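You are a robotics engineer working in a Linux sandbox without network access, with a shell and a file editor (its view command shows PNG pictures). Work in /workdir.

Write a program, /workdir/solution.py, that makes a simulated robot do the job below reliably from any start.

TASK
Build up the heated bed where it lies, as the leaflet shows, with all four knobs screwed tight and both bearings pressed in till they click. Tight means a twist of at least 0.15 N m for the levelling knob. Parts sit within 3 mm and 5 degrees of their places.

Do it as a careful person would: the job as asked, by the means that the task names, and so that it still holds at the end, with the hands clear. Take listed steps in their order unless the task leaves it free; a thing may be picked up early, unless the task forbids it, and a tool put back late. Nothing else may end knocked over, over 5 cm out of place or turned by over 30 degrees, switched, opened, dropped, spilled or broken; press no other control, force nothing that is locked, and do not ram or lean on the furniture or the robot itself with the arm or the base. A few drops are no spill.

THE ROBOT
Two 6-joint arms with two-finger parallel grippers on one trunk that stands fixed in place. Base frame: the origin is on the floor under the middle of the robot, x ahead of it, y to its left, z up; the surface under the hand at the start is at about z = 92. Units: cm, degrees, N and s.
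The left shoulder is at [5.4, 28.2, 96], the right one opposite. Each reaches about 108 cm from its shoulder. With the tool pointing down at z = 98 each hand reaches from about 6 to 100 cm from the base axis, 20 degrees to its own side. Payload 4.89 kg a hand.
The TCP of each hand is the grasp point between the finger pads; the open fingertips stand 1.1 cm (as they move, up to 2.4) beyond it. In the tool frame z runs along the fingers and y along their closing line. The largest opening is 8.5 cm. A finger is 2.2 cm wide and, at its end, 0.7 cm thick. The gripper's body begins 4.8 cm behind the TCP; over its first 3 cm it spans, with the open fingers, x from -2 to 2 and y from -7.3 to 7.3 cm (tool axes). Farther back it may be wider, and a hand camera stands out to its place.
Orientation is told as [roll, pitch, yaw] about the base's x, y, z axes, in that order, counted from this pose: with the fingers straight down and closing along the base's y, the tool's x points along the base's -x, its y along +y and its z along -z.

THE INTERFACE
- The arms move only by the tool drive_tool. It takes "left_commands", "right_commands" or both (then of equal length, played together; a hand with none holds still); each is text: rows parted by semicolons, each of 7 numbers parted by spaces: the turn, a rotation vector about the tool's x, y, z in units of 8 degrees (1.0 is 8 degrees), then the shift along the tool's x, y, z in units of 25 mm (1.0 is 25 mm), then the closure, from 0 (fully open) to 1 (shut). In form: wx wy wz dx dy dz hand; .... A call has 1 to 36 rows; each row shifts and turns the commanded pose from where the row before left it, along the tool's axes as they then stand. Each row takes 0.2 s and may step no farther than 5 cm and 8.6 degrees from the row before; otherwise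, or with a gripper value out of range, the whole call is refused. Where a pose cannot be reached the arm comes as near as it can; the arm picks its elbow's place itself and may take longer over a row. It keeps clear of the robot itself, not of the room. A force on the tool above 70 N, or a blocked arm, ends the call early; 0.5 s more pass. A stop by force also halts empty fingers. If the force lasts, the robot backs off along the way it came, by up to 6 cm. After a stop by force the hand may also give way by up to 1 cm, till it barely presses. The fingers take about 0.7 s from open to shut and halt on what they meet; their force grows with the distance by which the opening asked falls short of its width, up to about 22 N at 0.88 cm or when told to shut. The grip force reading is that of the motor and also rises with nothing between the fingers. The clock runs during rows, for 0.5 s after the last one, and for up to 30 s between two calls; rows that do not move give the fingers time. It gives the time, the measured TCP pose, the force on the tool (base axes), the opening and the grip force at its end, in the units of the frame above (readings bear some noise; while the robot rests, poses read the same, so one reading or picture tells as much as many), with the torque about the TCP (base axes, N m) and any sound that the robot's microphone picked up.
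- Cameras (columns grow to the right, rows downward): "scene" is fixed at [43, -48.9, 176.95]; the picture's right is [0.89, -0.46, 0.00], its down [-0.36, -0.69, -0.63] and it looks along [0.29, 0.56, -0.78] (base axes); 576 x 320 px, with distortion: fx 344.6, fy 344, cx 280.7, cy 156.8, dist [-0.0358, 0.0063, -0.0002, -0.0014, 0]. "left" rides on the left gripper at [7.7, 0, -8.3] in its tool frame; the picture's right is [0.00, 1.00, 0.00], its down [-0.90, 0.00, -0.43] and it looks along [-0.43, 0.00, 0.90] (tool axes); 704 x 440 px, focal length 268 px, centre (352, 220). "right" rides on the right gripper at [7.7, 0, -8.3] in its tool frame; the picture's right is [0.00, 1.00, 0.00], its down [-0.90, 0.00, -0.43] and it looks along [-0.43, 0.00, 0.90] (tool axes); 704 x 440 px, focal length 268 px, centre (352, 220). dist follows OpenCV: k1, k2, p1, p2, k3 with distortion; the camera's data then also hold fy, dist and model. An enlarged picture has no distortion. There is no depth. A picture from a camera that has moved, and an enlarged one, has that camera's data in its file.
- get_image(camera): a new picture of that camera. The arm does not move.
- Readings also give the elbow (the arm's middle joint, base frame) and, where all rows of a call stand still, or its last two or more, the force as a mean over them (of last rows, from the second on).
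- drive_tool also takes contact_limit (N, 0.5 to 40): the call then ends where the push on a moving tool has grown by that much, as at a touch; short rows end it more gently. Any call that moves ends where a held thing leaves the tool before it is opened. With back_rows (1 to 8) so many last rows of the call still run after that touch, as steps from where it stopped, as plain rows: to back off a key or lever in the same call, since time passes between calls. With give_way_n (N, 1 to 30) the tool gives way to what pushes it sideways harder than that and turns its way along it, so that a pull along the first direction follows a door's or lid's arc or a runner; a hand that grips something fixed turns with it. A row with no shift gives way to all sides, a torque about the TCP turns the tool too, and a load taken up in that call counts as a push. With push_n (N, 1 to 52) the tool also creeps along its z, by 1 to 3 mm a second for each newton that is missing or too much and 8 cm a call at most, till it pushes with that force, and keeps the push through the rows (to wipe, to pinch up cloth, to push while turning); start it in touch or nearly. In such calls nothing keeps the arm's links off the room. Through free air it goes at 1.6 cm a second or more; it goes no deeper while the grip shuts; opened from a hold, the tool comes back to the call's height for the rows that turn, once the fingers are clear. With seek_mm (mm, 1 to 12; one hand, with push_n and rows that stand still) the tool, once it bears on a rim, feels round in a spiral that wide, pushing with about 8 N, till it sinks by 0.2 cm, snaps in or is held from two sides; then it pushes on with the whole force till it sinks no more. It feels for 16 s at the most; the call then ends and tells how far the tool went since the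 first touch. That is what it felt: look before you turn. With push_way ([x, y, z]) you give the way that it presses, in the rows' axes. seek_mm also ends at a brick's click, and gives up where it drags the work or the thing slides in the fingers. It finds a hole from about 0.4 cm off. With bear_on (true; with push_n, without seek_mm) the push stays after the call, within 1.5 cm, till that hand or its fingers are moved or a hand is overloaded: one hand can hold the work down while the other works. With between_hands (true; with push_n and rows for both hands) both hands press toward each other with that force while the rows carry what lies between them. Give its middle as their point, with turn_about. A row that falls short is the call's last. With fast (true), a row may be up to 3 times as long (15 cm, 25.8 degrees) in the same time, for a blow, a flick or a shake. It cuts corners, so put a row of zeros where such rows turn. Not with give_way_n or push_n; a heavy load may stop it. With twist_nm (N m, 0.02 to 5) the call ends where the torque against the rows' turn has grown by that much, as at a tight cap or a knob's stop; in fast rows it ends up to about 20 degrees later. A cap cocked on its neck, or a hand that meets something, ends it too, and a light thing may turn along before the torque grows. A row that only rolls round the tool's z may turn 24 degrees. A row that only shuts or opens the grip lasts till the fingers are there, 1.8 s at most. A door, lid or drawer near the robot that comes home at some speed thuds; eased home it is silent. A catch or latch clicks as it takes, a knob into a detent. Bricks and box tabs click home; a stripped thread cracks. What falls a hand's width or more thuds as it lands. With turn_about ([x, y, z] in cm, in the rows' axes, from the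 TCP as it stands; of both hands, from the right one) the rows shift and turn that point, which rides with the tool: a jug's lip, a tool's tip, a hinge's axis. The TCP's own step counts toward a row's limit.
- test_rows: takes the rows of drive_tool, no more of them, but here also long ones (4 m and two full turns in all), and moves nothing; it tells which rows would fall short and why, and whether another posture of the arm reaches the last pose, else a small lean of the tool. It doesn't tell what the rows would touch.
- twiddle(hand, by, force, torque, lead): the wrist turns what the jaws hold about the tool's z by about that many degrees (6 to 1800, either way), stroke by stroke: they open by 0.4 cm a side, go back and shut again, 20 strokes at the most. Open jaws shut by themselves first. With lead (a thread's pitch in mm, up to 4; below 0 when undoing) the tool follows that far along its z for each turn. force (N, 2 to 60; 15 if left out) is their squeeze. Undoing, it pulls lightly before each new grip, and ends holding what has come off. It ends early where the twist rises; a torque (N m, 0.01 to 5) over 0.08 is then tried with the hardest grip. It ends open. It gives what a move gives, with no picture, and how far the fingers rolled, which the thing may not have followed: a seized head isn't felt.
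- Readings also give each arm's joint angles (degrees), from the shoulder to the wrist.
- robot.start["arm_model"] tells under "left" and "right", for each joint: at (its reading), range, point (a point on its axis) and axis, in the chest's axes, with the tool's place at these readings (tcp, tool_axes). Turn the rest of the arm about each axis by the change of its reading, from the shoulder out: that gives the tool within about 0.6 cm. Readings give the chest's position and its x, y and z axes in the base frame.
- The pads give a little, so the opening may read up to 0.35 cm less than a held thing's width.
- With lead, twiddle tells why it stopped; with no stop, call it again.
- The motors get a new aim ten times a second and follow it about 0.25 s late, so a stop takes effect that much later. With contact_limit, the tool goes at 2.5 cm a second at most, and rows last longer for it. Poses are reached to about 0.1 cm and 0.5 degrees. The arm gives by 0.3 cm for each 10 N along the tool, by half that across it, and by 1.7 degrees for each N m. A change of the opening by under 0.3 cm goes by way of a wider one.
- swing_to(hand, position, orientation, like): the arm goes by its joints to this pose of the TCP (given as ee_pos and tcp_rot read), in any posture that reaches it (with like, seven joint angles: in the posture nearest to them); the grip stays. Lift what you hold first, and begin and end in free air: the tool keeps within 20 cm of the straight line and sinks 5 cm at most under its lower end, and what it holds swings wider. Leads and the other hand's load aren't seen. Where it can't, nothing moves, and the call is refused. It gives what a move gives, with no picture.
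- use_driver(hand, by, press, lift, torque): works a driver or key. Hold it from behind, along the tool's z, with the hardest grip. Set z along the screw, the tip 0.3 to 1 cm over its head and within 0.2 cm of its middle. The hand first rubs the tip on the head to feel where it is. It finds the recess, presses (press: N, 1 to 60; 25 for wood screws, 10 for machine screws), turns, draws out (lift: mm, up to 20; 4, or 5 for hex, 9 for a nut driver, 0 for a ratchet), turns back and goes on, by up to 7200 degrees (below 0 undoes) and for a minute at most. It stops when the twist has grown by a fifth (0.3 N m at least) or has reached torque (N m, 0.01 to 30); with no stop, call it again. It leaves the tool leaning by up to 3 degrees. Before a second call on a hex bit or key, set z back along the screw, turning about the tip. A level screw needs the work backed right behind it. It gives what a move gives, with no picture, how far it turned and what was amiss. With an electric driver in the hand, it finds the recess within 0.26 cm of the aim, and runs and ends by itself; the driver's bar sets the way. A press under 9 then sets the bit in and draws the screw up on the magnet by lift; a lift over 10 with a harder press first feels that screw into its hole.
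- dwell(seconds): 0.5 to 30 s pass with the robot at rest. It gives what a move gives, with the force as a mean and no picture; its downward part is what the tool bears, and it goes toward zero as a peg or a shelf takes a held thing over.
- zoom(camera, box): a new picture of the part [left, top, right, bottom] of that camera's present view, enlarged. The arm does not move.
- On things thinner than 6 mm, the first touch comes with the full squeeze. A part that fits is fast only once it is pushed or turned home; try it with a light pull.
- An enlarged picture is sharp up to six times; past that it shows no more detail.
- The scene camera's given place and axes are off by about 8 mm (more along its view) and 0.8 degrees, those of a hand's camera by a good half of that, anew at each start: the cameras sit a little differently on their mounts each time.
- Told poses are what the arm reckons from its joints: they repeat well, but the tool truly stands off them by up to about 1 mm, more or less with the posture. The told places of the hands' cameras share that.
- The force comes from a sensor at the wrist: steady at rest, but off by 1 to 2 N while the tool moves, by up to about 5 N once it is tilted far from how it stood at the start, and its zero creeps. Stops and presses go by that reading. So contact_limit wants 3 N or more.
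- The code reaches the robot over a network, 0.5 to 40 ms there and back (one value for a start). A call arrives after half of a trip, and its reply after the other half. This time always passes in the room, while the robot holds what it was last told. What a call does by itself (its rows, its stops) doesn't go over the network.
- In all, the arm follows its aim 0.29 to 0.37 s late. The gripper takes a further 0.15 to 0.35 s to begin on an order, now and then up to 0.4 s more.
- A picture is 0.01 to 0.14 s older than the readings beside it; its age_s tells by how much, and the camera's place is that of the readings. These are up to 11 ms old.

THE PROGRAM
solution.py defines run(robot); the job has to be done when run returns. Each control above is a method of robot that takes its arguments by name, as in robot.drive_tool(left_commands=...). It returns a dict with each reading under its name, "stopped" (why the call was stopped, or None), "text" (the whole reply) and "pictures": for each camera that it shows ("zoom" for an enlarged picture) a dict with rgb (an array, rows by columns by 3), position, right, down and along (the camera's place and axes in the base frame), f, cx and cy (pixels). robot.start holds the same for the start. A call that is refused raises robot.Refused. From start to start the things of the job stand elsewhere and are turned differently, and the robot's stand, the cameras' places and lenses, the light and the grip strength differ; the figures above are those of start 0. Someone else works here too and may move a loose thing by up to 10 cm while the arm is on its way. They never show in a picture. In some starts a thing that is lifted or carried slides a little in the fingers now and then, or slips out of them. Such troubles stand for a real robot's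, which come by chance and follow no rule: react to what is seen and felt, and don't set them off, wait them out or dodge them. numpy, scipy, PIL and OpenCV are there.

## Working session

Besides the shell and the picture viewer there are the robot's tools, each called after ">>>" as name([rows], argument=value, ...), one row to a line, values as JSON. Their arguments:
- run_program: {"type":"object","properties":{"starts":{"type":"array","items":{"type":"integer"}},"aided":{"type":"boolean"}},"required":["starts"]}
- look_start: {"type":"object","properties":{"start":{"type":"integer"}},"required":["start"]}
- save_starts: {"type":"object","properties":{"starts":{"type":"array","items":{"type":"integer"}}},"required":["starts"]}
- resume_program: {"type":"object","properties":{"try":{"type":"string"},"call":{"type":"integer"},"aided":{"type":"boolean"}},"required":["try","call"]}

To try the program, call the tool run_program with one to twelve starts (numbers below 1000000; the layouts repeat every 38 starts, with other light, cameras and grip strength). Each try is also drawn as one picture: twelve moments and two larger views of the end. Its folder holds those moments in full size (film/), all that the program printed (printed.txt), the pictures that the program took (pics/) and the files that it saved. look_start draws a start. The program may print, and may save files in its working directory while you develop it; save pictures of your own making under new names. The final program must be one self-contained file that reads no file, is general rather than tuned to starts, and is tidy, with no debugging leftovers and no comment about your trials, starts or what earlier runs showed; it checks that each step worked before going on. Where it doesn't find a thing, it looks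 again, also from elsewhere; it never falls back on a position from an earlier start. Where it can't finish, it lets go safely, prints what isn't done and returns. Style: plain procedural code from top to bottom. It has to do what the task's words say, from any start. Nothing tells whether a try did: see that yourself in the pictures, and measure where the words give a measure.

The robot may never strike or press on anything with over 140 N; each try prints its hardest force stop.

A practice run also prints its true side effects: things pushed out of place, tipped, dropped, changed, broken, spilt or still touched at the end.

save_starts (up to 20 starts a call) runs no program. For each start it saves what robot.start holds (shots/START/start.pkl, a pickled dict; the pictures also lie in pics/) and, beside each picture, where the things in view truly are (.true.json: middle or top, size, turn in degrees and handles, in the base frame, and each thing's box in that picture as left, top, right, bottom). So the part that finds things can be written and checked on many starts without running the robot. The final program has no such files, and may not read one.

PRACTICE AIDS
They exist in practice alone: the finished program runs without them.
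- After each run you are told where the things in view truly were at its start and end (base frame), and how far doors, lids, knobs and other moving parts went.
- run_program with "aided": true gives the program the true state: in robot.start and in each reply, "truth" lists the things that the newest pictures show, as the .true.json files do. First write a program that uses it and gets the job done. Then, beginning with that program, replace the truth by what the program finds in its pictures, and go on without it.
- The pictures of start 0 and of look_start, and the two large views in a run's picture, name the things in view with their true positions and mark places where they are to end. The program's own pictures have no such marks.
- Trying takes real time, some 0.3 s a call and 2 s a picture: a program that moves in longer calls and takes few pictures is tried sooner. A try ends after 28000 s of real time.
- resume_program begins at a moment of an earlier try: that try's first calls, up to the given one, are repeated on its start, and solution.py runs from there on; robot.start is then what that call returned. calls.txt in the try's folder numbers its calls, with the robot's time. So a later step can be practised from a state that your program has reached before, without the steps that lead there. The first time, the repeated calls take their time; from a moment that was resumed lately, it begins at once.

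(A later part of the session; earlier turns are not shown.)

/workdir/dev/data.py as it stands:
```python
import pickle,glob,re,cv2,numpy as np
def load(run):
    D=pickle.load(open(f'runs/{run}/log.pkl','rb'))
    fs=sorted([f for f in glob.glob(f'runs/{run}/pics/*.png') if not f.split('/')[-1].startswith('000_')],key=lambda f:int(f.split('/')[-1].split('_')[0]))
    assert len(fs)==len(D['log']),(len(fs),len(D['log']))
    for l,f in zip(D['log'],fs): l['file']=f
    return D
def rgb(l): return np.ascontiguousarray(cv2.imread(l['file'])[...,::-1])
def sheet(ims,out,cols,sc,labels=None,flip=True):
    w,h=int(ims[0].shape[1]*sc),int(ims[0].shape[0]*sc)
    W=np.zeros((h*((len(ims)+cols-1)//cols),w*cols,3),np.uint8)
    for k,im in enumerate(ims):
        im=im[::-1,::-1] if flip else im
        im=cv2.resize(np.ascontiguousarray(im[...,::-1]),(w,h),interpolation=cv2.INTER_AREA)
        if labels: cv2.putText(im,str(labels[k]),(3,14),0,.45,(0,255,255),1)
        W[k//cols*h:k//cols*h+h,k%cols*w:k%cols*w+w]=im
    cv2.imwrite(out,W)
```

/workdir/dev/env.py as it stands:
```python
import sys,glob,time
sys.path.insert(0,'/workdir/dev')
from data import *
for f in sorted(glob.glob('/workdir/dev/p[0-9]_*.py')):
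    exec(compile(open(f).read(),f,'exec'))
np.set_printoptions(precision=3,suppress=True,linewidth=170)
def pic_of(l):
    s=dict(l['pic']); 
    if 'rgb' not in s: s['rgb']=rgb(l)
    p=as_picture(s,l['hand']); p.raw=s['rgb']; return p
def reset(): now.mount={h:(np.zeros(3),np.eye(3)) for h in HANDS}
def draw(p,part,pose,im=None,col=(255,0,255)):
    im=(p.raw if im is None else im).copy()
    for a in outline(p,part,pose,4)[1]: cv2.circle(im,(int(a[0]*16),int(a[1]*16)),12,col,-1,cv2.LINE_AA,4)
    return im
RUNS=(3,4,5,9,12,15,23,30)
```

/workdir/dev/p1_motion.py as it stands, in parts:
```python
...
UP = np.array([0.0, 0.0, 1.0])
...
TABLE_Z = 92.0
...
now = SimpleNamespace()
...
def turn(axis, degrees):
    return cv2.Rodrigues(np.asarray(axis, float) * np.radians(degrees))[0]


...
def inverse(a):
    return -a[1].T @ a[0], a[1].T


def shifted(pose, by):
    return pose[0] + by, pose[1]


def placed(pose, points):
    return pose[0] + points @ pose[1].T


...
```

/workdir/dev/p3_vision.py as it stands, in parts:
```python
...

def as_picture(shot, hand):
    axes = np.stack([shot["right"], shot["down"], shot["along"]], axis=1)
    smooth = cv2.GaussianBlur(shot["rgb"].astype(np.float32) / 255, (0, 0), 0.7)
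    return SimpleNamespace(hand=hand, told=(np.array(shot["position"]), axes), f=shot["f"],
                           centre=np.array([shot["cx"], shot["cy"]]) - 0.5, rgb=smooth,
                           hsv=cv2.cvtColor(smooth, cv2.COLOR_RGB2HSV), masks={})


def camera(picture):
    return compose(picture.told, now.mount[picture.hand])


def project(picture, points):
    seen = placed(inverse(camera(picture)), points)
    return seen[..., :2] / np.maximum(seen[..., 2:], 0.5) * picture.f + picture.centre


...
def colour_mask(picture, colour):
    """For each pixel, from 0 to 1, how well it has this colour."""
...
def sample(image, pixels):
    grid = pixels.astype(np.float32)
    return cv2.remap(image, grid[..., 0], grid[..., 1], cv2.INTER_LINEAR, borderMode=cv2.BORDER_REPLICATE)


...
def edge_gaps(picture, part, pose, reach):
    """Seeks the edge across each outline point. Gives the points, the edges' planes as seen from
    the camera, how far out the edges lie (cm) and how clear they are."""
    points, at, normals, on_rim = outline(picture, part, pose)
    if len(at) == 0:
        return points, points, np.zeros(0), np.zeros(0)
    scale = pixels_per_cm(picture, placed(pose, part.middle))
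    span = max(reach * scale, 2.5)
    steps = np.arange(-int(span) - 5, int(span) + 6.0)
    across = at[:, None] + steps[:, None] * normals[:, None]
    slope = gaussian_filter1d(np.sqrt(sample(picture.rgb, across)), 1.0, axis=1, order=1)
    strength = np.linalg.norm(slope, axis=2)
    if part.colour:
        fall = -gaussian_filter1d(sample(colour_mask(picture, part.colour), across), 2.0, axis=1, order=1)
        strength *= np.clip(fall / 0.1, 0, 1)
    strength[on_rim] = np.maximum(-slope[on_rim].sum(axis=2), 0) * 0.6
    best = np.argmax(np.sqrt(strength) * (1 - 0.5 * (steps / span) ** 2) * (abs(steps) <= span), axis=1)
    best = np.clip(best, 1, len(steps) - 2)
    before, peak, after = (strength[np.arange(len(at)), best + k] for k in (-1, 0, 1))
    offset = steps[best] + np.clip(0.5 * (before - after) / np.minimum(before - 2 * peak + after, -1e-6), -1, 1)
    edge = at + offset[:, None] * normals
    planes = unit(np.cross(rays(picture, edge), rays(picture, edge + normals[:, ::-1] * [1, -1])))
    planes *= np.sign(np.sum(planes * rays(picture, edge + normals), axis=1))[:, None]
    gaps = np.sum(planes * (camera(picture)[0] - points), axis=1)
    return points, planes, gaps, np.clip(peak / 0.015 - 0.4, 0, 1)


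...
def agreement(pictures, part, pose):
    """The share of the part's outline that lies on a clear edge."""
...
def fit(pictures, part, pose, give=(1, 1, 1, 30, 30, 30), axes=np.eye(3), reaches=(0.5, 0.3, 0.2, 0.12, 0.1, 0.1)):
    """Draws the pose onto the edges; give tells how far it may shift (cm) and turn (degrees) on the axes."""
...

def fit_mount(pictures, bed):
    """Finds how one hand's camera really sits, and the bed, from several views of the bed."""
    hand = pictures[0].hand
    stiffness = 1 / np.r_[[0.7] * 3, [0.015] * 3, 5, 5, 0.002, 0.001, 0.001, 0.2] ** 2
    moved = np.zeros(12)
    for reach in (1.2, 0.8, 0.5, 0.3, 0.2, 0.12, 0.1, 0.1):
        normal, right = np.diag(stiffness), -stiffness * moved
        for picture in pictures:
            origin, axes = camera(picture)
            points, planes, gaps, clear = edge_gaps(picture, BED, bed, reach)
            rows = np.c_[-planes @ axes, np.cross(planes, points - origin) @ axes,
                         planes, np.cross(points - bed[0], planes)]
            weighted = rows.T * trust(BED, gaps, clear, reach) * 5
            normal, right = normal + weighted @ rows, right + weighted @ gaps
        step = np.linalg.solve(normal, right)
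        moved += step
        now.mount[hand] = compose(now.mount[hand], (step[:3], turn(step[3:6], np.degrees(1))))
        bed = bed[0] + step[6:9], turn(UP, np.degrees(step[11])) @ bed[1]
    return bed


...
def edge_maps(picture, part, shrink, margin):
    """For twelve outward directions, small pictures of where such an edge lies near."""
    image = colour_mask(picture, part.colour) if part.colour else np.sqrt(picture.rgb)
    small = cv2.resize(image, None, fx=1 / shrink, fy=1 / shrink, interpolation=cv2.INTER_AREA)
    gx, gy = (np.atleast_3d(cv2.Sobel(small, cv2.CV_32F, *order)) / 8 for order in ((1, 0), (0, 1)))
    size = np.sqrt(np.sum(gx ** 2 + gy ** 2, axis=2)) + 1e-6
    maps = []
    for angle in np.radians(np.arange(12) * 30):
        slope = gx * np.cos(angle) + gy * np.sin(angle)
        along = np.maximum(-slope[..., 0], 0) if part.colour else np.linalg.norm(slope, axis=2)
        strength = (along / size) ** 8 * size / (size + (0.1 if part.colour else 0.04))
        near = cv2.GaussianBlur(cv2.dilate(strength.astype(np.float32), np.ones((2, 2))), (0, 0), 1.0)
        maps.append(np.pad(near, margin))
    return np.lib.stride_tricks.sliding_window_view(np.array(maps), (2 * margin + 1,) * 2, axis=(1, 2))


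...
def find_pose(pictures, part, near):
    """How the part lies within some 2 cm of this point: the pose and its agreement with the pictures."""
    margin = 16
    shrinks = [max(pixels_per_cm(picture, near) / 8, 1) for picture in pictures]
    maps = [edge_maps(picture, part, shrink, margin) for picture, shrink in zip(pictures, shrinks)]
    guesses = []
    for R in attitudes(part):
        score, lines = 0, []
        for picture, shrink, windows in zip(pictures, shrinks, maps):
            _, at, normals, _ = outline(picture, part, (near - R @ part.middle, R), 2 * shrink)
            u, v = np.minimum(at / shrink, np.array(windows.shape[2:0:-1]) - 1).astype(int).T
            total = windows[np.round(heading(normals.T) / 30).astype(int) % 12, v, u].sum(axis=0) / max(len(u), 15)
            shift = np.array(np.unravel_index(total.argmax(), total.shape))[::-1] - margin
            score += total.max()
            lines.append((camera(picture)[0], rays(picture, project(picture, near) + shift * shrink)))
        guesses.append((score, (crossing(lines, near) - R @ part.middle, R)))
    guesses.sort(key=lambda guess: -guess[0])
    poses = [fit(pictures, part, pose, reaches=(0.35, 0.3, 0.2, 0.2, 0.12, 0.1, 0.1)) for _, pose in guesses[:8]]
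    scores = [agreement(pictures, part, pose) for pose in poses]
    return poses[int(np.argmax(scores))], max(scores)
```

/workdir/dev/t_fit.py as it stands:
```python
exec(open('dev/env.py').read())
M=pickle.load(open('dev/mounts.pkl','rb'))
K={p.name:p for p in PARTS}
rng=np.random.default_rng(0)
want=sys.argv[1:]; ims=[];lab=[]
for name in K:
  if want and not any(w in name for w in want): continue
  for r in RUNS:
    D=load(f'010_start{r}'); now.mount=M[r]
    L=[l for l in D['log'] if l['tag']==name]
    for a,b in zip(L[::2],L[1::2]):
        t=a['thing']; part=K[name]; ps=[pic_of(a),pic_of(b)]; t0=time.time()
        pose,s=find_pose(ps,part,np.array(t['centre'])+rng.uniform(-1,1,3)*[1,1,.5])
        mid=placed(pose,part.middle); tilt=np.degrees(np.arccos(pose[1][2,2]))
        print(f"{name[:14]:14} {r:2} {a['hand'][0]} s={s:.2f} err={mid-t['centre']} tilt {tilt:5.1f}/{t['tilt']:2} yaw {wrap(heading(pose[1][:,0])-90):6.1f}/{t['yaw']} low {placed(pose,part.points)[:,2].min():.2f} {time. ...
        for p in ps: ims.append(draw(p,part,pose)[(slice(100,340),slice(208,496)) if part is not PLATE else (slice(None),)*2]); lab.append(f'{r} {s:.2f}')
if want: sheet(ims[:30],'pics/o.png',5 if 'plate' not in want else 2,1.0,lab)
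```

View /workdir/pics/o2.png

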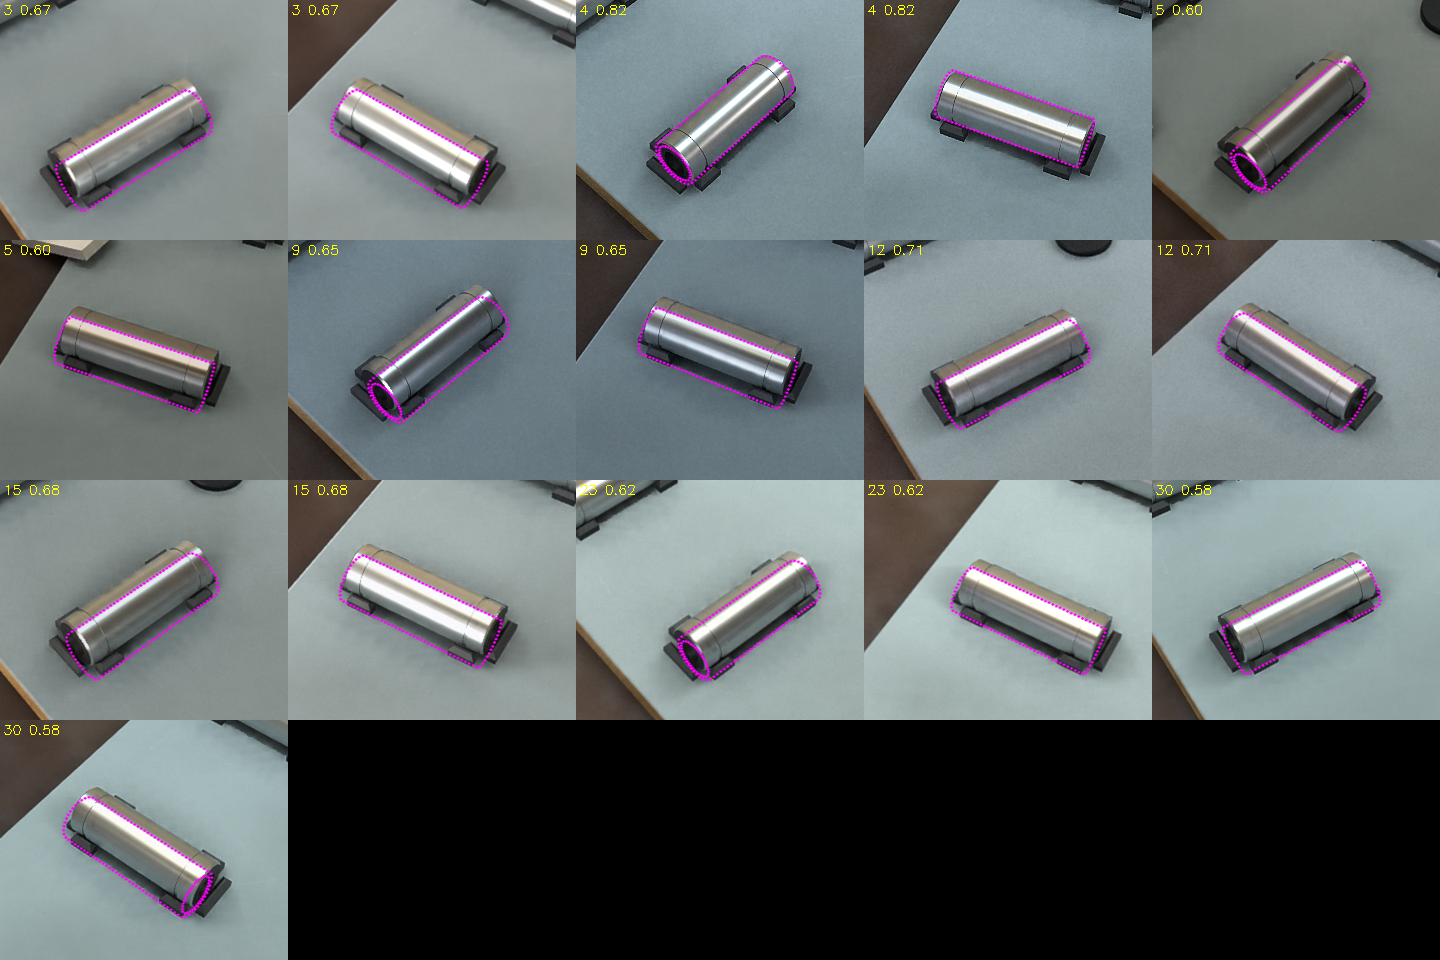

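View /workdir/pics/o.png

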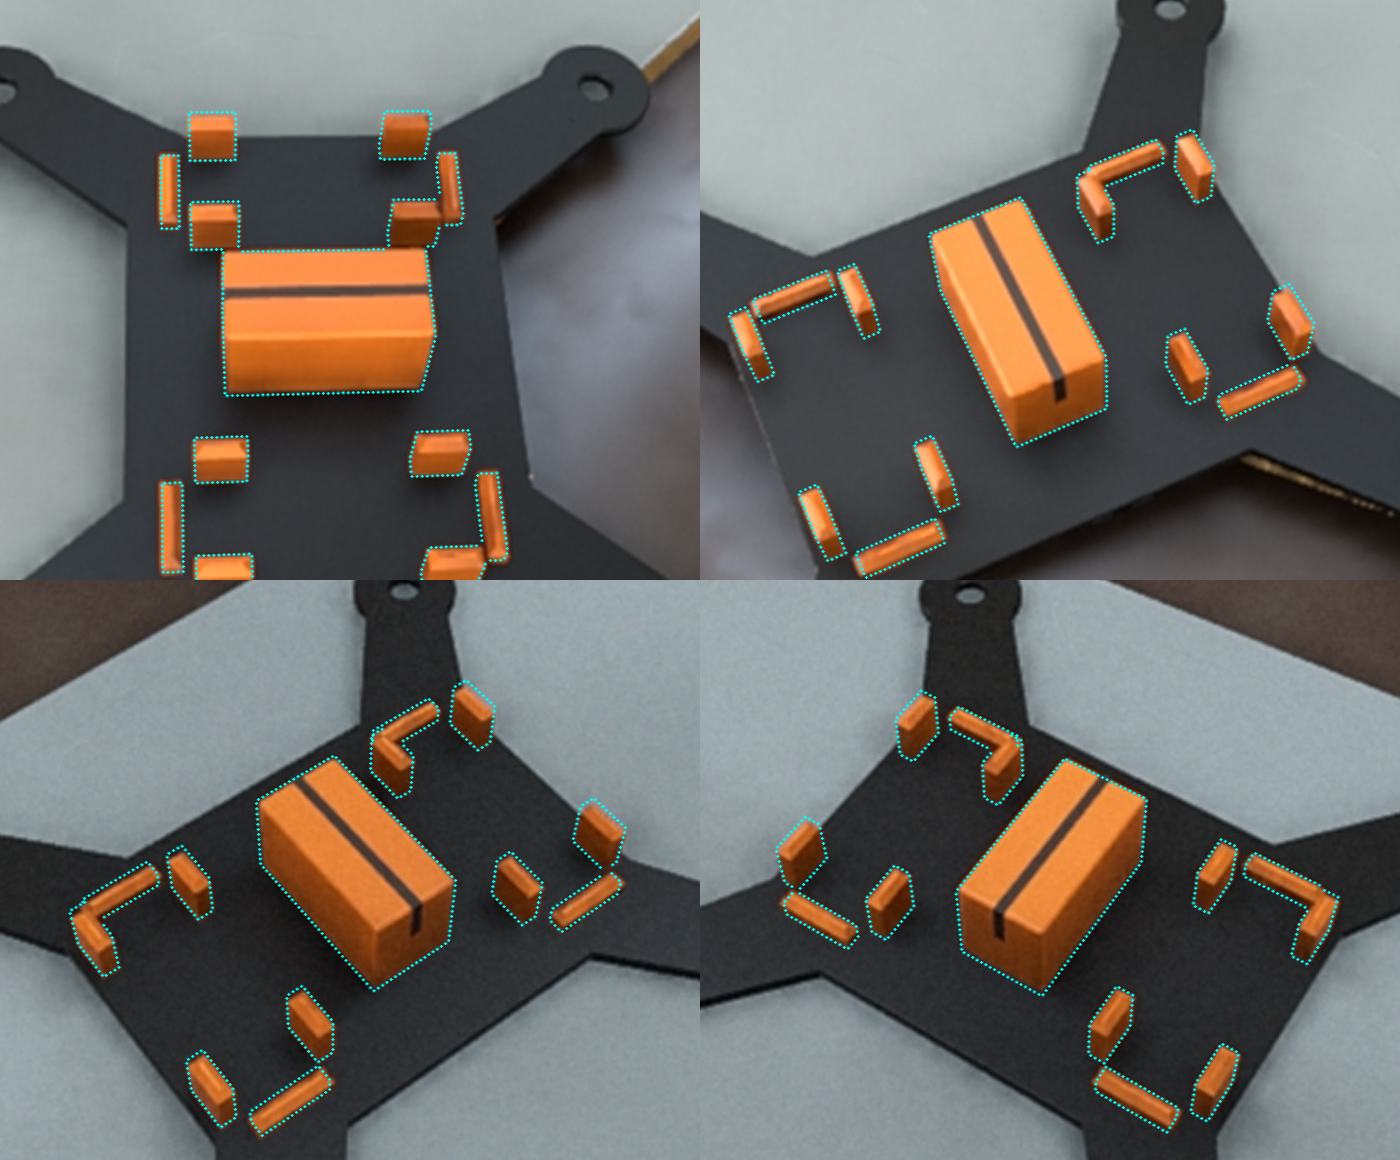

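```bash
cd /workdir; python - <<'E'
s=open('dev/p3_vision.py').read()
s=s.replace("""    slope = gaussian_filter1d(np.sqrt(sample(picture.rgb, across)), 1.0, axis=1, order=1)
    strength = np.linalg.norm(slope, axis=2)
""","""    slope = gaussian_filter1d(np.sqrt(sample(picture.rgb, across)), 1.0, axis=1, order=1)
    slope = 1.5 * (slope - gaussian_filter1d(slope, 2.5, axis=1))
    strength = np.linalg.norm(slope @ TINT, axis=2)
""")
s=s.replace("""np.clip(peak / 0.015 - 0.4, 0, 1)""","""np.clip(peak / 0.015 - 0.4, 0, 1)""")
s=s.replace("""def as_picture""","""TINT = 3 * np.eye(3) - 2 / 3  # makes a change of hue count more than one of brightness


def as_picture""")
s=s.replace("else np.sqrt(picture.rgb)\n","else np.sqrt(picture.rgb) @ TINT.astype(np.float32)\n")
open('dev/p3_vision.py','w').write(s)
E
python dev/t_fit.py bracket bearing; python dev/t_fit.py bearing > /dev/null
```

```text
cable bracket   3 l s=0.91 err=[-0.026 -0.067 -0.011] tilt  87.3/90 yaw    2.8/179.0 low 91.93 0.3s
cable bracket   4 r s=0.76 err=[0.046 0.013 0.058] tilt   2.0/ 0 yaw  -98.9/-99.0 low 91.99 0.3s
cable bracket   5 l s=0.90 err=[-0.037  0.062  0.045] tilt  21.1/22 yaw  -15.2/-15.0 low 92.09 0.3s
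cable bracket   9 l s=0.93 err=[-0.038 -0.031  0.015] tilt  88.6/90 yaw -171.2/17.0 low 91.97 0.3s
cable bracket  12 l s=0.89 err=[0.005 0.038 0.053] tilt   1.0/ 0 yaw -127.0/-127.0 low 92.02 0.3s
cable bracket  15 l s=0.90 err=[-0.007  0.038  0.064] tilt   0.7/ 0 yaw -132.6/-133.0 low 92.05 0.3s
cable bracket  23 l s=0.78 err=[0.133 0.003 0.013] tilt  19.5/19 yaw   63.1/63.0 low 92.01 0.3s
cable bracket  30 l s=0.79 err=[-0.034  0.104  0.029] tilt   0.4/ 0 yaw  -55.8/-56.0 low 92.92 0.3s
linear bearing  3 l s=0.85 err=[-0.072 -0.087 -0.104] tilt   1.3/11 yaw  -89.3/-90.0 low 92.69 0.1s
linear bearing  4 l s=0.84 err=[ 0.015 -0.005  0.059] tilt   6.0/11 yaw  -89.1/-90.0 low 92.84 0.1s
linear bearing  5 l s=0.83 err=[0.026 0.051 0.032] tilt   7.8/11 yaw  -89.4/-90.0 low 92.85 0.1s
linear bearing  9 l s=0.78 err=[-0.046 -0.037 -0.058] tilt  31.9/11 yaw  -88.4/-90.0 low 92.73 0.1s
linear bearing 12 l s=0.69 err=[-0.249 -0.005 -0.275] tilt  16.2/11 yaw  -89.8/-90.0 low 92.57 0.1s
linear bearing 15 l s=0.62 err=[-0.299  0.067 -0.229] tilt   5.7/11 yaw  -89.2/-90.0 low 92.56 0.1s
linear bearing 23 l s=0.61 err=[-0.213 -0.007 -0.133] tilt  36.1/11 yaw  -88.6/-90.0 low 92.65 0.1s
linear bearing 30 l s=0.54 err=[-0.159  0.06  -0.138] tilt   6.4/11 yaw   84.4/-90.0 low 92.56 0.1s
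```

```bash
cd /workdir; python - <<'E'
s=open('dev/p3_vision.py').read()
old=s[s.index("    poses = [fit(pictures, part, pose, reaches=(0.35"):]
new='''    best = best_fit(pictures, part, [pose for _, pose in guesses[:8]], reaches=(0.35, 0.3, 0.2, 0.2, 0.12, 0.1, 0.1))
    return best_fit(pictures, part, nudged(best[0], np.eye(3)), reaches=(0.15, 0.15, 0.12, 0.1, 0.1))
'''
s=s.replace(old,new)
s=s.replace('''def fit_mount(''','''def nudged(pose, axes):
    """The pose and its neighbours along these axes, as first guesses that get past highlights and shadows."""
    return [pose] + [shifted(pose, step * axis) for axis in axes for step in (-0.5, -0.25, 0.25, 0.5)]


def best_fit(pictures, part, guesses, **options):
    """Fits from each guess; the best pose and its agreement."""
    poses = [fit(pictures, part, guess, **options) for guess in guesses]
    scores = [agreement(pictures, part, pose) for pose in poses]
    return poses[int(np.argmax(scores))], max(scores)


def fit_mount(''')
open('dev/p3_vision.py','w').write(s)
E
python dev/t_fit.py  > pics/fit.txt; grep -E "bear|brack|knob" pics/fit.txt; awk '{print $5}' pics/fit.txt | sort | head -3
```

```text
cable bracket   3 l s=0.92 err=[-0.028 -0.066 -0.006] tilt  87.3/90 yaw    2.8/179.0 low 91.93 0.4s
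cable bracket   4 r s=0.81 err=[0.02  0.019 0.013] tilt   1.3/ 0 yaw  -99.2/-99.0 low 91.97 0.4s
cable bracket   5 l s=0.90 err=[-0.038  0.062  0.045] tilt  21.1/22 yaw  -15.2/-15.0 low 92.09 0.4s
cable bracket   9 l s=0.93 err=[-0.038 -0.032  0.015] tilt  88.6/90 yaw -171.2/17.0 low 91.97 0.4s
cable bracket  12 l s=0.89 err=[0.005 0.038 0.053] tilt   1.1/ 0 yaw -127.0/-127.0 low 92.02 0.4s
cable bracket  15 l s=0.90 err=[-0.008  0.039  0.07 ] tilt   0.7/ 0 yaw -132.6/-133.0 low 92.06 0.4s
cable bracket  23 l s=0.78 err=[ 0.135 -0.001  0.008] tilt  19.4/19 yaw   63.0/63.0 low 92.00 0.4s
cable bracket  30 l s=0.79 err=[-0.037  0.103  0.029] tilt   0.4/ 0 yaw  -55.8/-56.0 low 92.92 0.4s
levelling knob  3 r s=0.91 err=[-0.043  0.017  0.021] tilt   2.0/ 0 yaw  -99.5/-67.0 low 92.90 0.3s
levelling knob  4 l s=0.89 err=[ 0.105 -0.052  0.015] tilt  39.5/38 yaw -174.2/-71.0 low 92.09 0.3s
levelling knob  4 r s=0.91 err=[-0.026  0.007  0.032] tilt  19.3/18 yaw -119.8/-17.0 low 92.07 0.3s
levelling knob  5 r s=0.90 err=[-0.036 -0.005  0.081] tilt   2.2/ 0 yaw -106.6/162.0 low 92.96 0.3s
levelling knob  9 r s=0.89 err=[-0.079  0.068  0.022] tilt   2.5/ 0 yaw  -96.1/152.0 low 92.20 0.3s
levelling knob  9 r s=0.91 err=[-0.033 -0.003  0.03 ] tilt   2.3/ 0 yaw   98.2/154.0 low 92.91 0.3s
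levelling knob 12 r s=0.91 err=[-0.002 -0.013  0.047] tilt   2.3/ 0 yaw -137.8/172.0 low 92.92 0.3s
levelling knob 12 r s=0.88 err=[-0.007  0.02  -0.   ] tilt  15.0/15 yaw  148.1/-79.0 low 92.07 0.3s
levelling knob 15 l s=0.88 err=[0.017 0.072 0.117] tilt  35.9/35 yaw -139.2/158.0 low 92.16 0.3s
levelling knob 15 r s=0.74 err=[ 0.004 -0.038 -0.036] tilt  46.4/45 yaw  -92.3/-145.0 low 92.02 0.3s
levelling knob 15 r s=0.88 err=[-0.042  0.048 -0.01 ] tilt  11.3/13 yaw  140.5/-85.0 low 92.09 0.3s
levelling knob 23 l s=0.90 err=[ 0.052 -0.007  0.067] tilt   1.8/ 0 yaw  -99.6/-172.0 low 92.95 0.3s
levelling knob 23 r s=0.84 err=[ 0.088 -0.048  0.094] tilt  23.4/18 yaw -138.3/162.0 low 92.09 0.3s
levelling knob 30 l s=0.90 err=[-0.031  0.061  0.03 ] tilt   2.1/ 0 yaw  -87.5/-148.0 low 92.91 0.3s
linear bearing  3 l s=0.84 err=[-0.065 -0.081 -0.113] tilt  25.6/11 yaw  -89.1/-90.0 low 92.69 0.2s
linear bearing  4 l s=0.86 err=[ 0.033 -0.033  0.03 ] tilt  16.6/11 yaw  -89.5/-90.0 low 92.83 0.2s
linear bearing  5 l s=0.84 err=[0.044 0.041 0.014] tilt   9.7/11 yaw  -89.7/-90.0 low 92.83 0.2s
linear bearing  9 l s=0.79 err=[-0.008 -0.02  -0.121] tilt  35.6/11 yaw  -90.5/-90.0 low 92.61 0.2s
linear bearing 12 l s=0.83 err=[ 0.04   0.009 -0.046] tilt   6.1/11 yaw  -91.0/-90.0 low 92.76 0.2s
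linear bearing 15 l s=0.81 err=[ 0.062  0.063 -0.06 ] tilt  24.1/11 yaw  -91.1/-90.0 low 92.75 0.2s
linear bearing 23 l s=0.79 err=[ 0.06  -0.027  0.051] tilt  44.7/11 yaw  -88.0/-90.0 low 92.85 0.2s
linear bearing 30 l s=0.81 err=[-0.022  0.033 -0.037] tilt   5.7/11 yaw  -89.5/-90.0 low 92.78 0.2s
s=0.74
s=0.78
s=0.79
```

```bash
cd /workdir; cat >> dev/p3_vision.py <<'E'


# ---------------------------------------------------------------- spotting things in a wide picture

def from_above(picture, z):
    """The table as this picture shows it, seen from above at 5 pixels a cm, and each pixel's place."""
    x, y = np.meshgrid(np.arange(35, 115, 0.2), np.arange(-80, 80, 0.2))
    places = np.dstack([x, y, np.full_like(x, z)])
    pixels = project(picture, places)
    shown = np.all((pixels >= 0) & (pixels < picture.rgb.shape[1::-1]), axis=2)
    shown &= np.linalg.norm(places - camera(picture)[0], axis=2) < 68
    return pixels, places, shown


def disc(cm):
    return cv2.getStructuringElement(cv2.MORPH_ELLIPSE, (int(5 * cm) | 1,) * 2)


def find_bed(picture):
    """The rough pose of a red square of the bed's size, or None."""
    pixels, places, shown = from_above(picture, TABLE_Z + BOARD_THICK + BED_THICK)
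    hue, saturation, value = np.moveaxis(picture.hsv, 2, 0)
    redness = sample(colour_mask(picture, BED.colour) * saturation * value, pixels) * shown
    red = (redness > 0.5 * np.sort(redness, axis=None)[-2000]).astype(np.uint8)
    for contour in cv2.findContours(cv2.morphologyEx(red, cv2.MORPH_CLOSE, disc(2)), cv2.RETR_EXTERNAL,
                                    cv2.CHAIN_APPROX_SIMPLE)[0]:
        (u, v), size, angle = cv2.minAreaRect(contour)
        if 5 * 14 < min(size) and max(size) < 5 * 18.5 and cv2.contourArea(contour) > 0.6 * size[0] * size[1]:
            return places[int(v), int(u)], turn(UP, (angle + 45) % 90 - 45)
    return None


def hidden_by_leaflet(picture, places):
    """Whether the leaflet, which stands behind the board, is in the way of these places."""
    eye, places = (placed(inverse(now.bed), p) for p in (camera(picture)[0], places))
    hidden = np.zeros(places.shape[:-1], bool)
    for x in (15.5, 20, 25):
        y = eye[1] + (places[..., 1] - eye[1]) * (x - eye[0]) / np.maximum(places[..., 0] - eye[0], 1)
        hidden |= (places[..., 0] > x) & (abs(y) < 24)
    return hidden


def peaks(weight, places, least, apart):
    """The places of the highest weights, highest first and this far apart."""
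    found = []
    weight = weight.copy()
    while weight.max() > least and len(found) < 12:
        found.append(places[np.unravel_index(weight.argmax(), weight.shape)])
        weight[np.linalg.norm(places - found[-1], axis=2) < apart] = 0
    return found


def spots(picture, part):
    """Places that may hold this part, by its colour or, for the pale ones, their brightness."""
    pixels, places, shown = from_above(picture, now.bed[0][2] + 0.3)
    shown &= ~hidden_by_leaflet(picture, places)
    if part.colour:
        weight = cv2.GaussianBlur(sample(colour_mask(picture, part.colour), pixels) * shown, (0, 0), 3)
        return peaks(weight, places, 0.45, 8 if part is PLATE else 2.2 * np.ptp(part.points[:, 0]) ** 0.5)
    bright = np.sqrt(sample(picture.rgb, pixels)[..., 0])
    local = abs(placed(inverse(now.bed), places)[..., :2])
    board = shown & np.all(local < BOARD_HALF, axis=2) & np.any(local > 9, axis=2)
    weight = cv2.morphologyEx(bright, cv2.MORPH_TOPHAT, disc(5))
    if board.any():
        weight = np.minimum(weight, bright - 0.95 * np.median(bright[board]))
    weight = np.clip(weight, 0, 0.15) * (shown & (sample(picture.hsv, pixels)[..., 1] < 0.35))
    return peaks(cv2.GaussianBlur(weight, (0, 0), 3), places, 0.025, 3)
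E
cat > dev/t_spots.py <<'E'
exec(open('dev/env.py').read())
M=pickle.load(open('dev/mounts.pkl','rb')); ims=[]
COL={'short spacer':(0,255,0),'long spacer':(255,255,0),'carriage plate':(255,128,0),'levelling knob':(0,255,255),'cable bracket':(255,0,255)}
for r in RUNS:
    D=load(f'010_start{r}'); now.mount=M[r]; now.bed=(D['bed'],np.eye(3)); hit={}
    t0=time.time(); info=[]
    for l in D['log']:
        if l['tag']!='survey': continue
        p=pic_of(l); im=p.raw.copy(); b=find_bed(p); false={}
        for part in PARTS[:5]:
            for k,s in enumerate(spots(p,part)):
                T=[t for t in D['truth'] if (t['name']==part.name or part is BRACKET and 'bearing' in t['name']) and np.linalg.norm((s-t['centre'])[:2])<2]
                for t in T: hit.setdefault((t['name'],tuple(t['centre'])),[]).append((k,round(float(np.linalg.norm((s-t['centre'])[:2])),1)))
                if not T: false[part.name[:5]]=false.get(part.name[:5],0)+1
                cv2.circle(im,tuple(project(p,s).astype(int)),10,COL[part.name],1)
        info.append((None if b is None else (b[0]-D['bed'])[:2].round(1).tolist(),false)); ims.append(im)
    print(r,round(time.time()-t0,1),info)
    for t in D['truth']:
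        if 'bed' in t['name']: continue
        h=hit.get((t['name'],tuple(t['centre'])),[])
        if len(h)<2 or t['name'] in('cable bracket','linear bearing') or max(x[1] for x in h)>1.2: print('    ',t['name'],t['centre'],h)
k=int(sys.argv[1]) if sys.argv[1:] else 0
sheet(ims[k*4:k*4+4],'pics/o.png',2,1)
E
python dev/t_spots.py 6
```

```text
3 1.5 [([-0.1, -0.2], {'cable': 9}), ([-0.3, -0.2], {'cable': 9}), ([-0.1, 0.0], {'cable': 8}), ([-0.1, 0.2], {'cable': 11})]
     cable bracket [58.3, 8.3, 92.8] [(1, 1.1), (0, 1.1), (4, 1.1), (0, 1.3)]
     long spacer [87.7, -23.2, 93.8] [(1, 0.2), (0, 1.3), (0, 1.3)]
     linear bearing [72.2, 41.0, 93.6] [(7, 0.4), (5, 0.6), (0, 1.8), (11, 1.2)]
     linear bearing [79.2, 41.0, 93.6] [(6, 0.4), (6, 0.8), (9, 1.0)]
4 1.4 [([-0.1, -0.4], {'cable': 10}), ([0.1, -0.2], {'cable': 9}), ([-0.1, 0.0], {'cable': 11}), ([-0.1, 0.0], {'cable': 11})]
     cable bracket [66.6, -3.0, 92.8] [(1, 0.6), (0, 1.1), (0, 0.6), (3, 1.1)]
     linear bearing [82.2, 26.0, 93.6] [(7, 0.4)]
     linear bearing [89.2, 26.0, 93.6] [(10, 0.7), (9, 1.3)]
5 1.4 [([0.1, -0.2], {'cable': 10}), ([-0.1, -0.2], {'cable': 9}), ([-0.1, -0.2], {'cable': 10}), ([-0.1, -0.2], {'cable': 12, 'carri': 1})]
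     cable bracket [81.4, 30.9, 93.5] [(3, 0.9), (2, 0.9), (3, 1.0)]
     long spacer [67.9, -44.2, 92.9] [(0, 1.3), (0, 0.2), (0, 0.1)]
     linear bearing [77.2, 26.0, 93.6] [(5, 0.6), (10, 1.8)]
     linear bearing [84.2, 26.0, 93.6] [(10, 1.5), (7, 0.3)]
9 1.5 [([-0.1, -0.2], {'cable': 9}), ([-0.3, -0.2], {'cable': 9}), ([-0.1, 0.0], {'cable': 8}), ([-0.3, -0.2], {'cable': 11})]
     cable bracket [61.9, 9.1, 92.8] [(0, 1.1), (0, 1.1), (0, 0.9), (0, 0.7)]
     linear bearing [77.2, 31.0, 93.6] [(7, 1.4), (5, 0.6), (4, 0.8)]
     linear bearing [84.2, 31.0, 93.6] [(4, 0.4), (3, 0.6), (6, 1.6), (11, 1.4)]
12 1.5 [([-0.1, -0.2], {'cable': 10}), ([0.1, -0.2], {'cable': 10}), ([-0.1, 0.0], {'cable': 12}), ([-0.1, 0.0], {'cable': 12, 'carri': 1})]
     cable bracket [87.0, 55.5, 92.8] [(1, 1.7), (10, 1.5), (3, 1.4)]
     short spacer [99.8, -18.2, 92.7] [(0, 0.8)]
     linear bearing [77.2, 46.0, 93.6] [(10, 0.4)]
     linear bearing [84.2, 46.0, 93.6] []
15 1.5 [([-0.1, 0.0], {'cable': 10}), ([-0.1, 0.0], {'cable': 9}), ([-0.1, 0.0], {'cable': 10}), ([-0.1, 0.2], {'cable': 12, 'carri': 1})]
     cable bracket [96.4, 37.8, 92.8] [(6, 1.1)]
     levelling knob [59.0, 9.2, 93.2] [(2, 0.2), (1, 0.2), (2, 0.2), (3, 1.3)]
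     linear bearing [72.2, 36.0, 93.6] [(4, 0.3), (5, 0.8), (3, 1.8)]
     linear bearing [79.2, 36.0, 93.6] [(6, 0.6), (7, 1.2), (9, 1.0)]
23 1.5 [([0.1, -0.2], {'cable': 11}), ([-0.1, -0.2], {'cable': 11}), ([-0.1, 0.0], {'cable': 11}), ([0.1, 0.2], {'cable': 12})]
     cable bracket [53.5, 21.3, 93.4] [(3, 0.3), (4, 0.1), (5, 0.6)]
     long spacer [75.9, -28.7, 93.8] [(2, 1.6), (2, 1.0), (2, 0.5)]
     levelling knob [53.8, -8.2, 92.9] [(2, 0.2), (1, 1.4), (2, 0.2), (2, 0.3)]
     linear bearing [67.2, 36.0, 93.6] []
     linear bearing [74.2, 36.0, 93.6] []
30 1.5 [([-0.1, 0.0], {'cable': 11}), ([-0.1, -0.2], {'cable': 10}), ([-0.1, 0.0], {'cable': 11}), ([-0.1, 0.0], {'cable': 12})]
     cable bracket [73.5, 33.6, 93.7] [(2, 0.5), (1, 0.5), (1, 0.8)]
     carriage plate [87.3, 34.0, 93.9] [(0, 1.0), (0, 0.9), (0, 0.8), (0, 1.3)]
     linear bearing [82.2, 46.0, 93.6] [(11, 1.0)]
     linear bearing [89.2, 46.0, 93.6] []
```

View /workdir/pics/o.png

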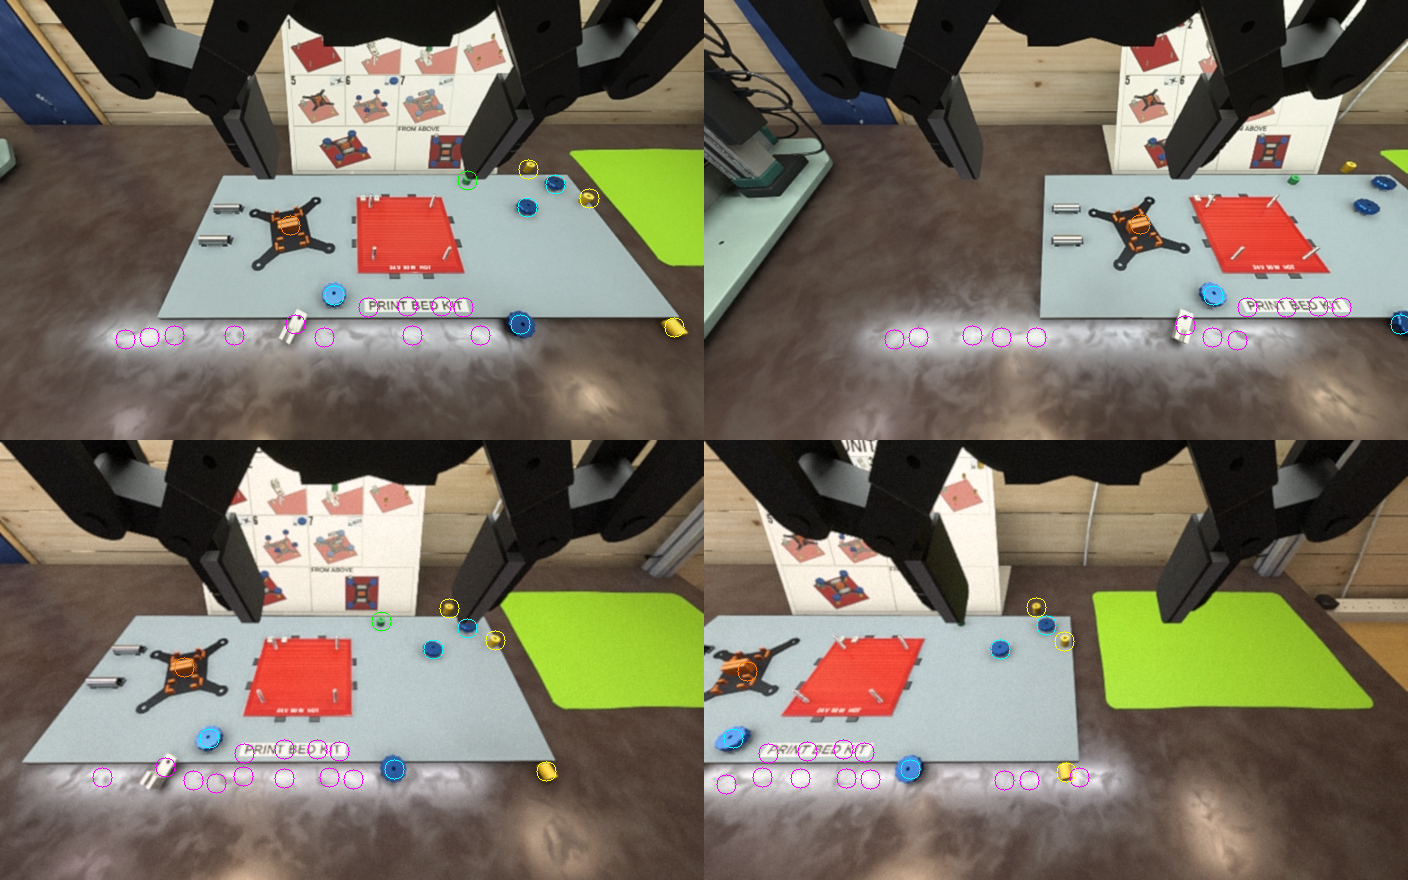

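```bash
cd /workdir; python - <<'E'
s=open('dev/p3_vision.py').read()
old=s[s.index("    bright = np.sqrt(sample(picture.rgb, pixels)[..., 0])"):]
new='''    bright = np.sqrt(sample(picture.rgb, pixels)[..., 0])
    grey = shown & (sample(picture.hsv, pixels)[..., 1] < 0.35)
    ridge = np.clip(cv2.morphologyEx(bright, cv2.MORPH_TOPHAT, disc(4)) - 0.03, 0, 0.12)
    pale = cv2.GaussianBlur(ridge * (grey & (bright > 0.8 * np.percentile(bright[shown], 85))), (0, 0), 3)
    gx, gy = (cv2.Sobel(bright, cv2.CV_32F, *order) / 8 * shown for order in ((1, 0), (0, 1)))
    xx, yy, xy = (cv2.GaussianBlur(g, (0, 0), 6) for g in (gx * gx, gy * gy, gx * gy))
    cornered = np.maximum(xx * yy - xy * xy, 0) ** 0.25
    weight = cornered * np.clip(pale / 0.02, 0, 1)
    lettering = cv2.morphologyEx(cv2.morphologyEx(weight, cv2.MORPH_CLOSE, disc(2)), cv2.MORPH_OPEN, np.ones((45, 1)))
    weight = weight - 0.7 * np.minimum(lettering, weight)
    weight[np.all(abs(placed(inverse(now.bed), places)[..., :2]) < 9, axis=2)] *= 0.3
    DBG.append(weight)
    return peaks(cv2.GaussianBlur(weight, (0, 0), 2), places, 0.004, 3.2)
DBG=[]
'''
s=s.replace(old,new)
open('dev/p3_vision.py','w').write(s)
E
python dev/t_spots.py 6 | grep -E "cable br|bear|^[0-9]" | cut -c1-150
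```

```text
3 1.7 [([-0.1, -0.2], {'cable': 9}), ([-0.3, -0.2], {'cable': 9}), ([-0.1, 0.0], {'cable': 9}), ([-0.1, 0.2], {'cable': 11})]
     cable bracket [58.3, 8.3, 92.8] [(2, 0.7), (0, 0.7), (2, 0.7), (0, 0.3)]
     linear bearing [72.2, 41.0, 93.6] [(0, 1.8), (2, 1.6), (0, 1.0)]
     linear bearing [79.2, 41.0, 93.6] [(1, 1.8), (4, 1.6), (1, 1.2)]
4 1.6 [([-0.1, -0.4], {'cable': 8}), ([0.1, -0.2], {'cable': 9}), ([-0.1, 0.0], {'cable': 8}), ([-0.1, 0.0], {'cable': 12})]
     cable bracket [66.6, -3.0, 92.8] [(2, 1.8), (7, 1.6), (0, 1.6), (3, 1.8), (4, 1.6)]
     linear bearing [82.2, 26.0, 93.6] [(1, 1.6), (6, 1.6), (0, 1.0)]
     linear bearing [89.2, 26.0, 93.6] [(0, 1.6), (8, 1.6), (1, 1.0)]
5 1.7 [([0.1, -0.2], {'cable': 9}), ([-0.1, -0.2], {'cable': 9}), ([-0.1, -0.2], {'cable': 9}), ([-0.1, -0.2], {'cable': 12, 'carri': 1})]
     cable bracket [81.4, 30.9, 93.5] [(2, 1.0), (0, 0.4), (3, 1.4)]
     linear bearing [77.2, 26.0, 93.6] [(0, 1.6), (2, 1.6), (0, 1.3)]
     linear bearing [84.2, 26.0, 93.6] [(1, 1.6), (8, 1.6), (1, 1.4)]
9 1.6 [([-0.1, -0.2], {'cable': 9}), ([-0.3, -0.2], {'cable': 7}), ([-0.1, 0.0], {'cable': 9}), ([-0.3, -0.2], {'cable': 11})]
     cable bracket [61.9, 9.1, 92.8] [(6, 0.8), (6, 0.3), (6, 1.1), (5, 1.5)]
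     linear bearing [77.2, 31.0, 93.6] [(0, 1.6), (0, 1.8), (3, 1.6), (0, 1.2)]
     linear bearing [84.2, 31.0, 93.6] [(1, 1.6), (2, 1.8), (4, 1.6), (1, 1.2)]
12 1.6 [([-0.1, -0.2], {'cable': 9}), ([0.1, -0.2], {'cable': 10}), ([-0.1, 0.0], {'cable': 10}), ([-0.1, 0.0], {'cable': 12, 'carri': 1})]
     cable bracket [87.0, 55.5, 92.8] [(5, 1.2), (6, 1.2)]
     linear bearing [77.2, 46.0, 93.6] [(4, 1.6), (7, 1.4), (0, 1.4)]
     linear bearing [84.2, 46.0, 93.6] [(8, 1.4), (9, 1.2)]
15 1.6 [([-0.1, 0.0], {'cable': 10}), ([-0.1, 0.0], {'cable': 9}), ([-0.1, 0.0], {'cable': 10}), ([-0.1, 0.2], {'cable': 12, 'carri': 1})]
     cable bracket [96.4, 37.8, 92.8] [(3, 1.2)]
     linear bearing [72.2, 36.0, 93.6] [(0, 1.6), (6, 1.6), (0, 1.2)]
     linear bearing [79.2, 36.0, 93.6] [(1, 1.6), (10, 1.6), (1, 1.2)]
23 1.5 [([0.1, -0.2], {'cable': 10}), ([-0.1, -0.2], {'cable': 10}), ([-0.1, 0.0], {'cable': 9}), ([0.1, 0.2], {'cable': 12})]
     cable bracket [53.5, 21.3, 93.4] [(7, 0.3), (4, 0.9), (6, 0.7)]
     linear bearing [67.2, 36.0, 93.6] [(2, 1.3), (6, 1.4), (0, 1.0)]
     linear bearing [74.2, 36.0, 93.6] [(11, 1.1)]
30 1.6 [([-0.1, 0.0], {'cable': 9}), ([-0.1, -0.2], {'cable': 9}), ([-0.1, 0.0], {'cable': 9}), ([-0.1, 0.0], {'cable': 12})]
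     cable bracket [73.5, 33.6, 93.7] [(2, 0.5), (1, 1.2), (2, 0.8)]
     linear bearing [82.2, 46.0, 93.6] [(0, 1.4), (6, 1.4), (0, 1.2)]
     linear bearing [89.2, 46.0, 93.6] [(1, 1.4), (7, 1.6), (1, 1.2)]
```

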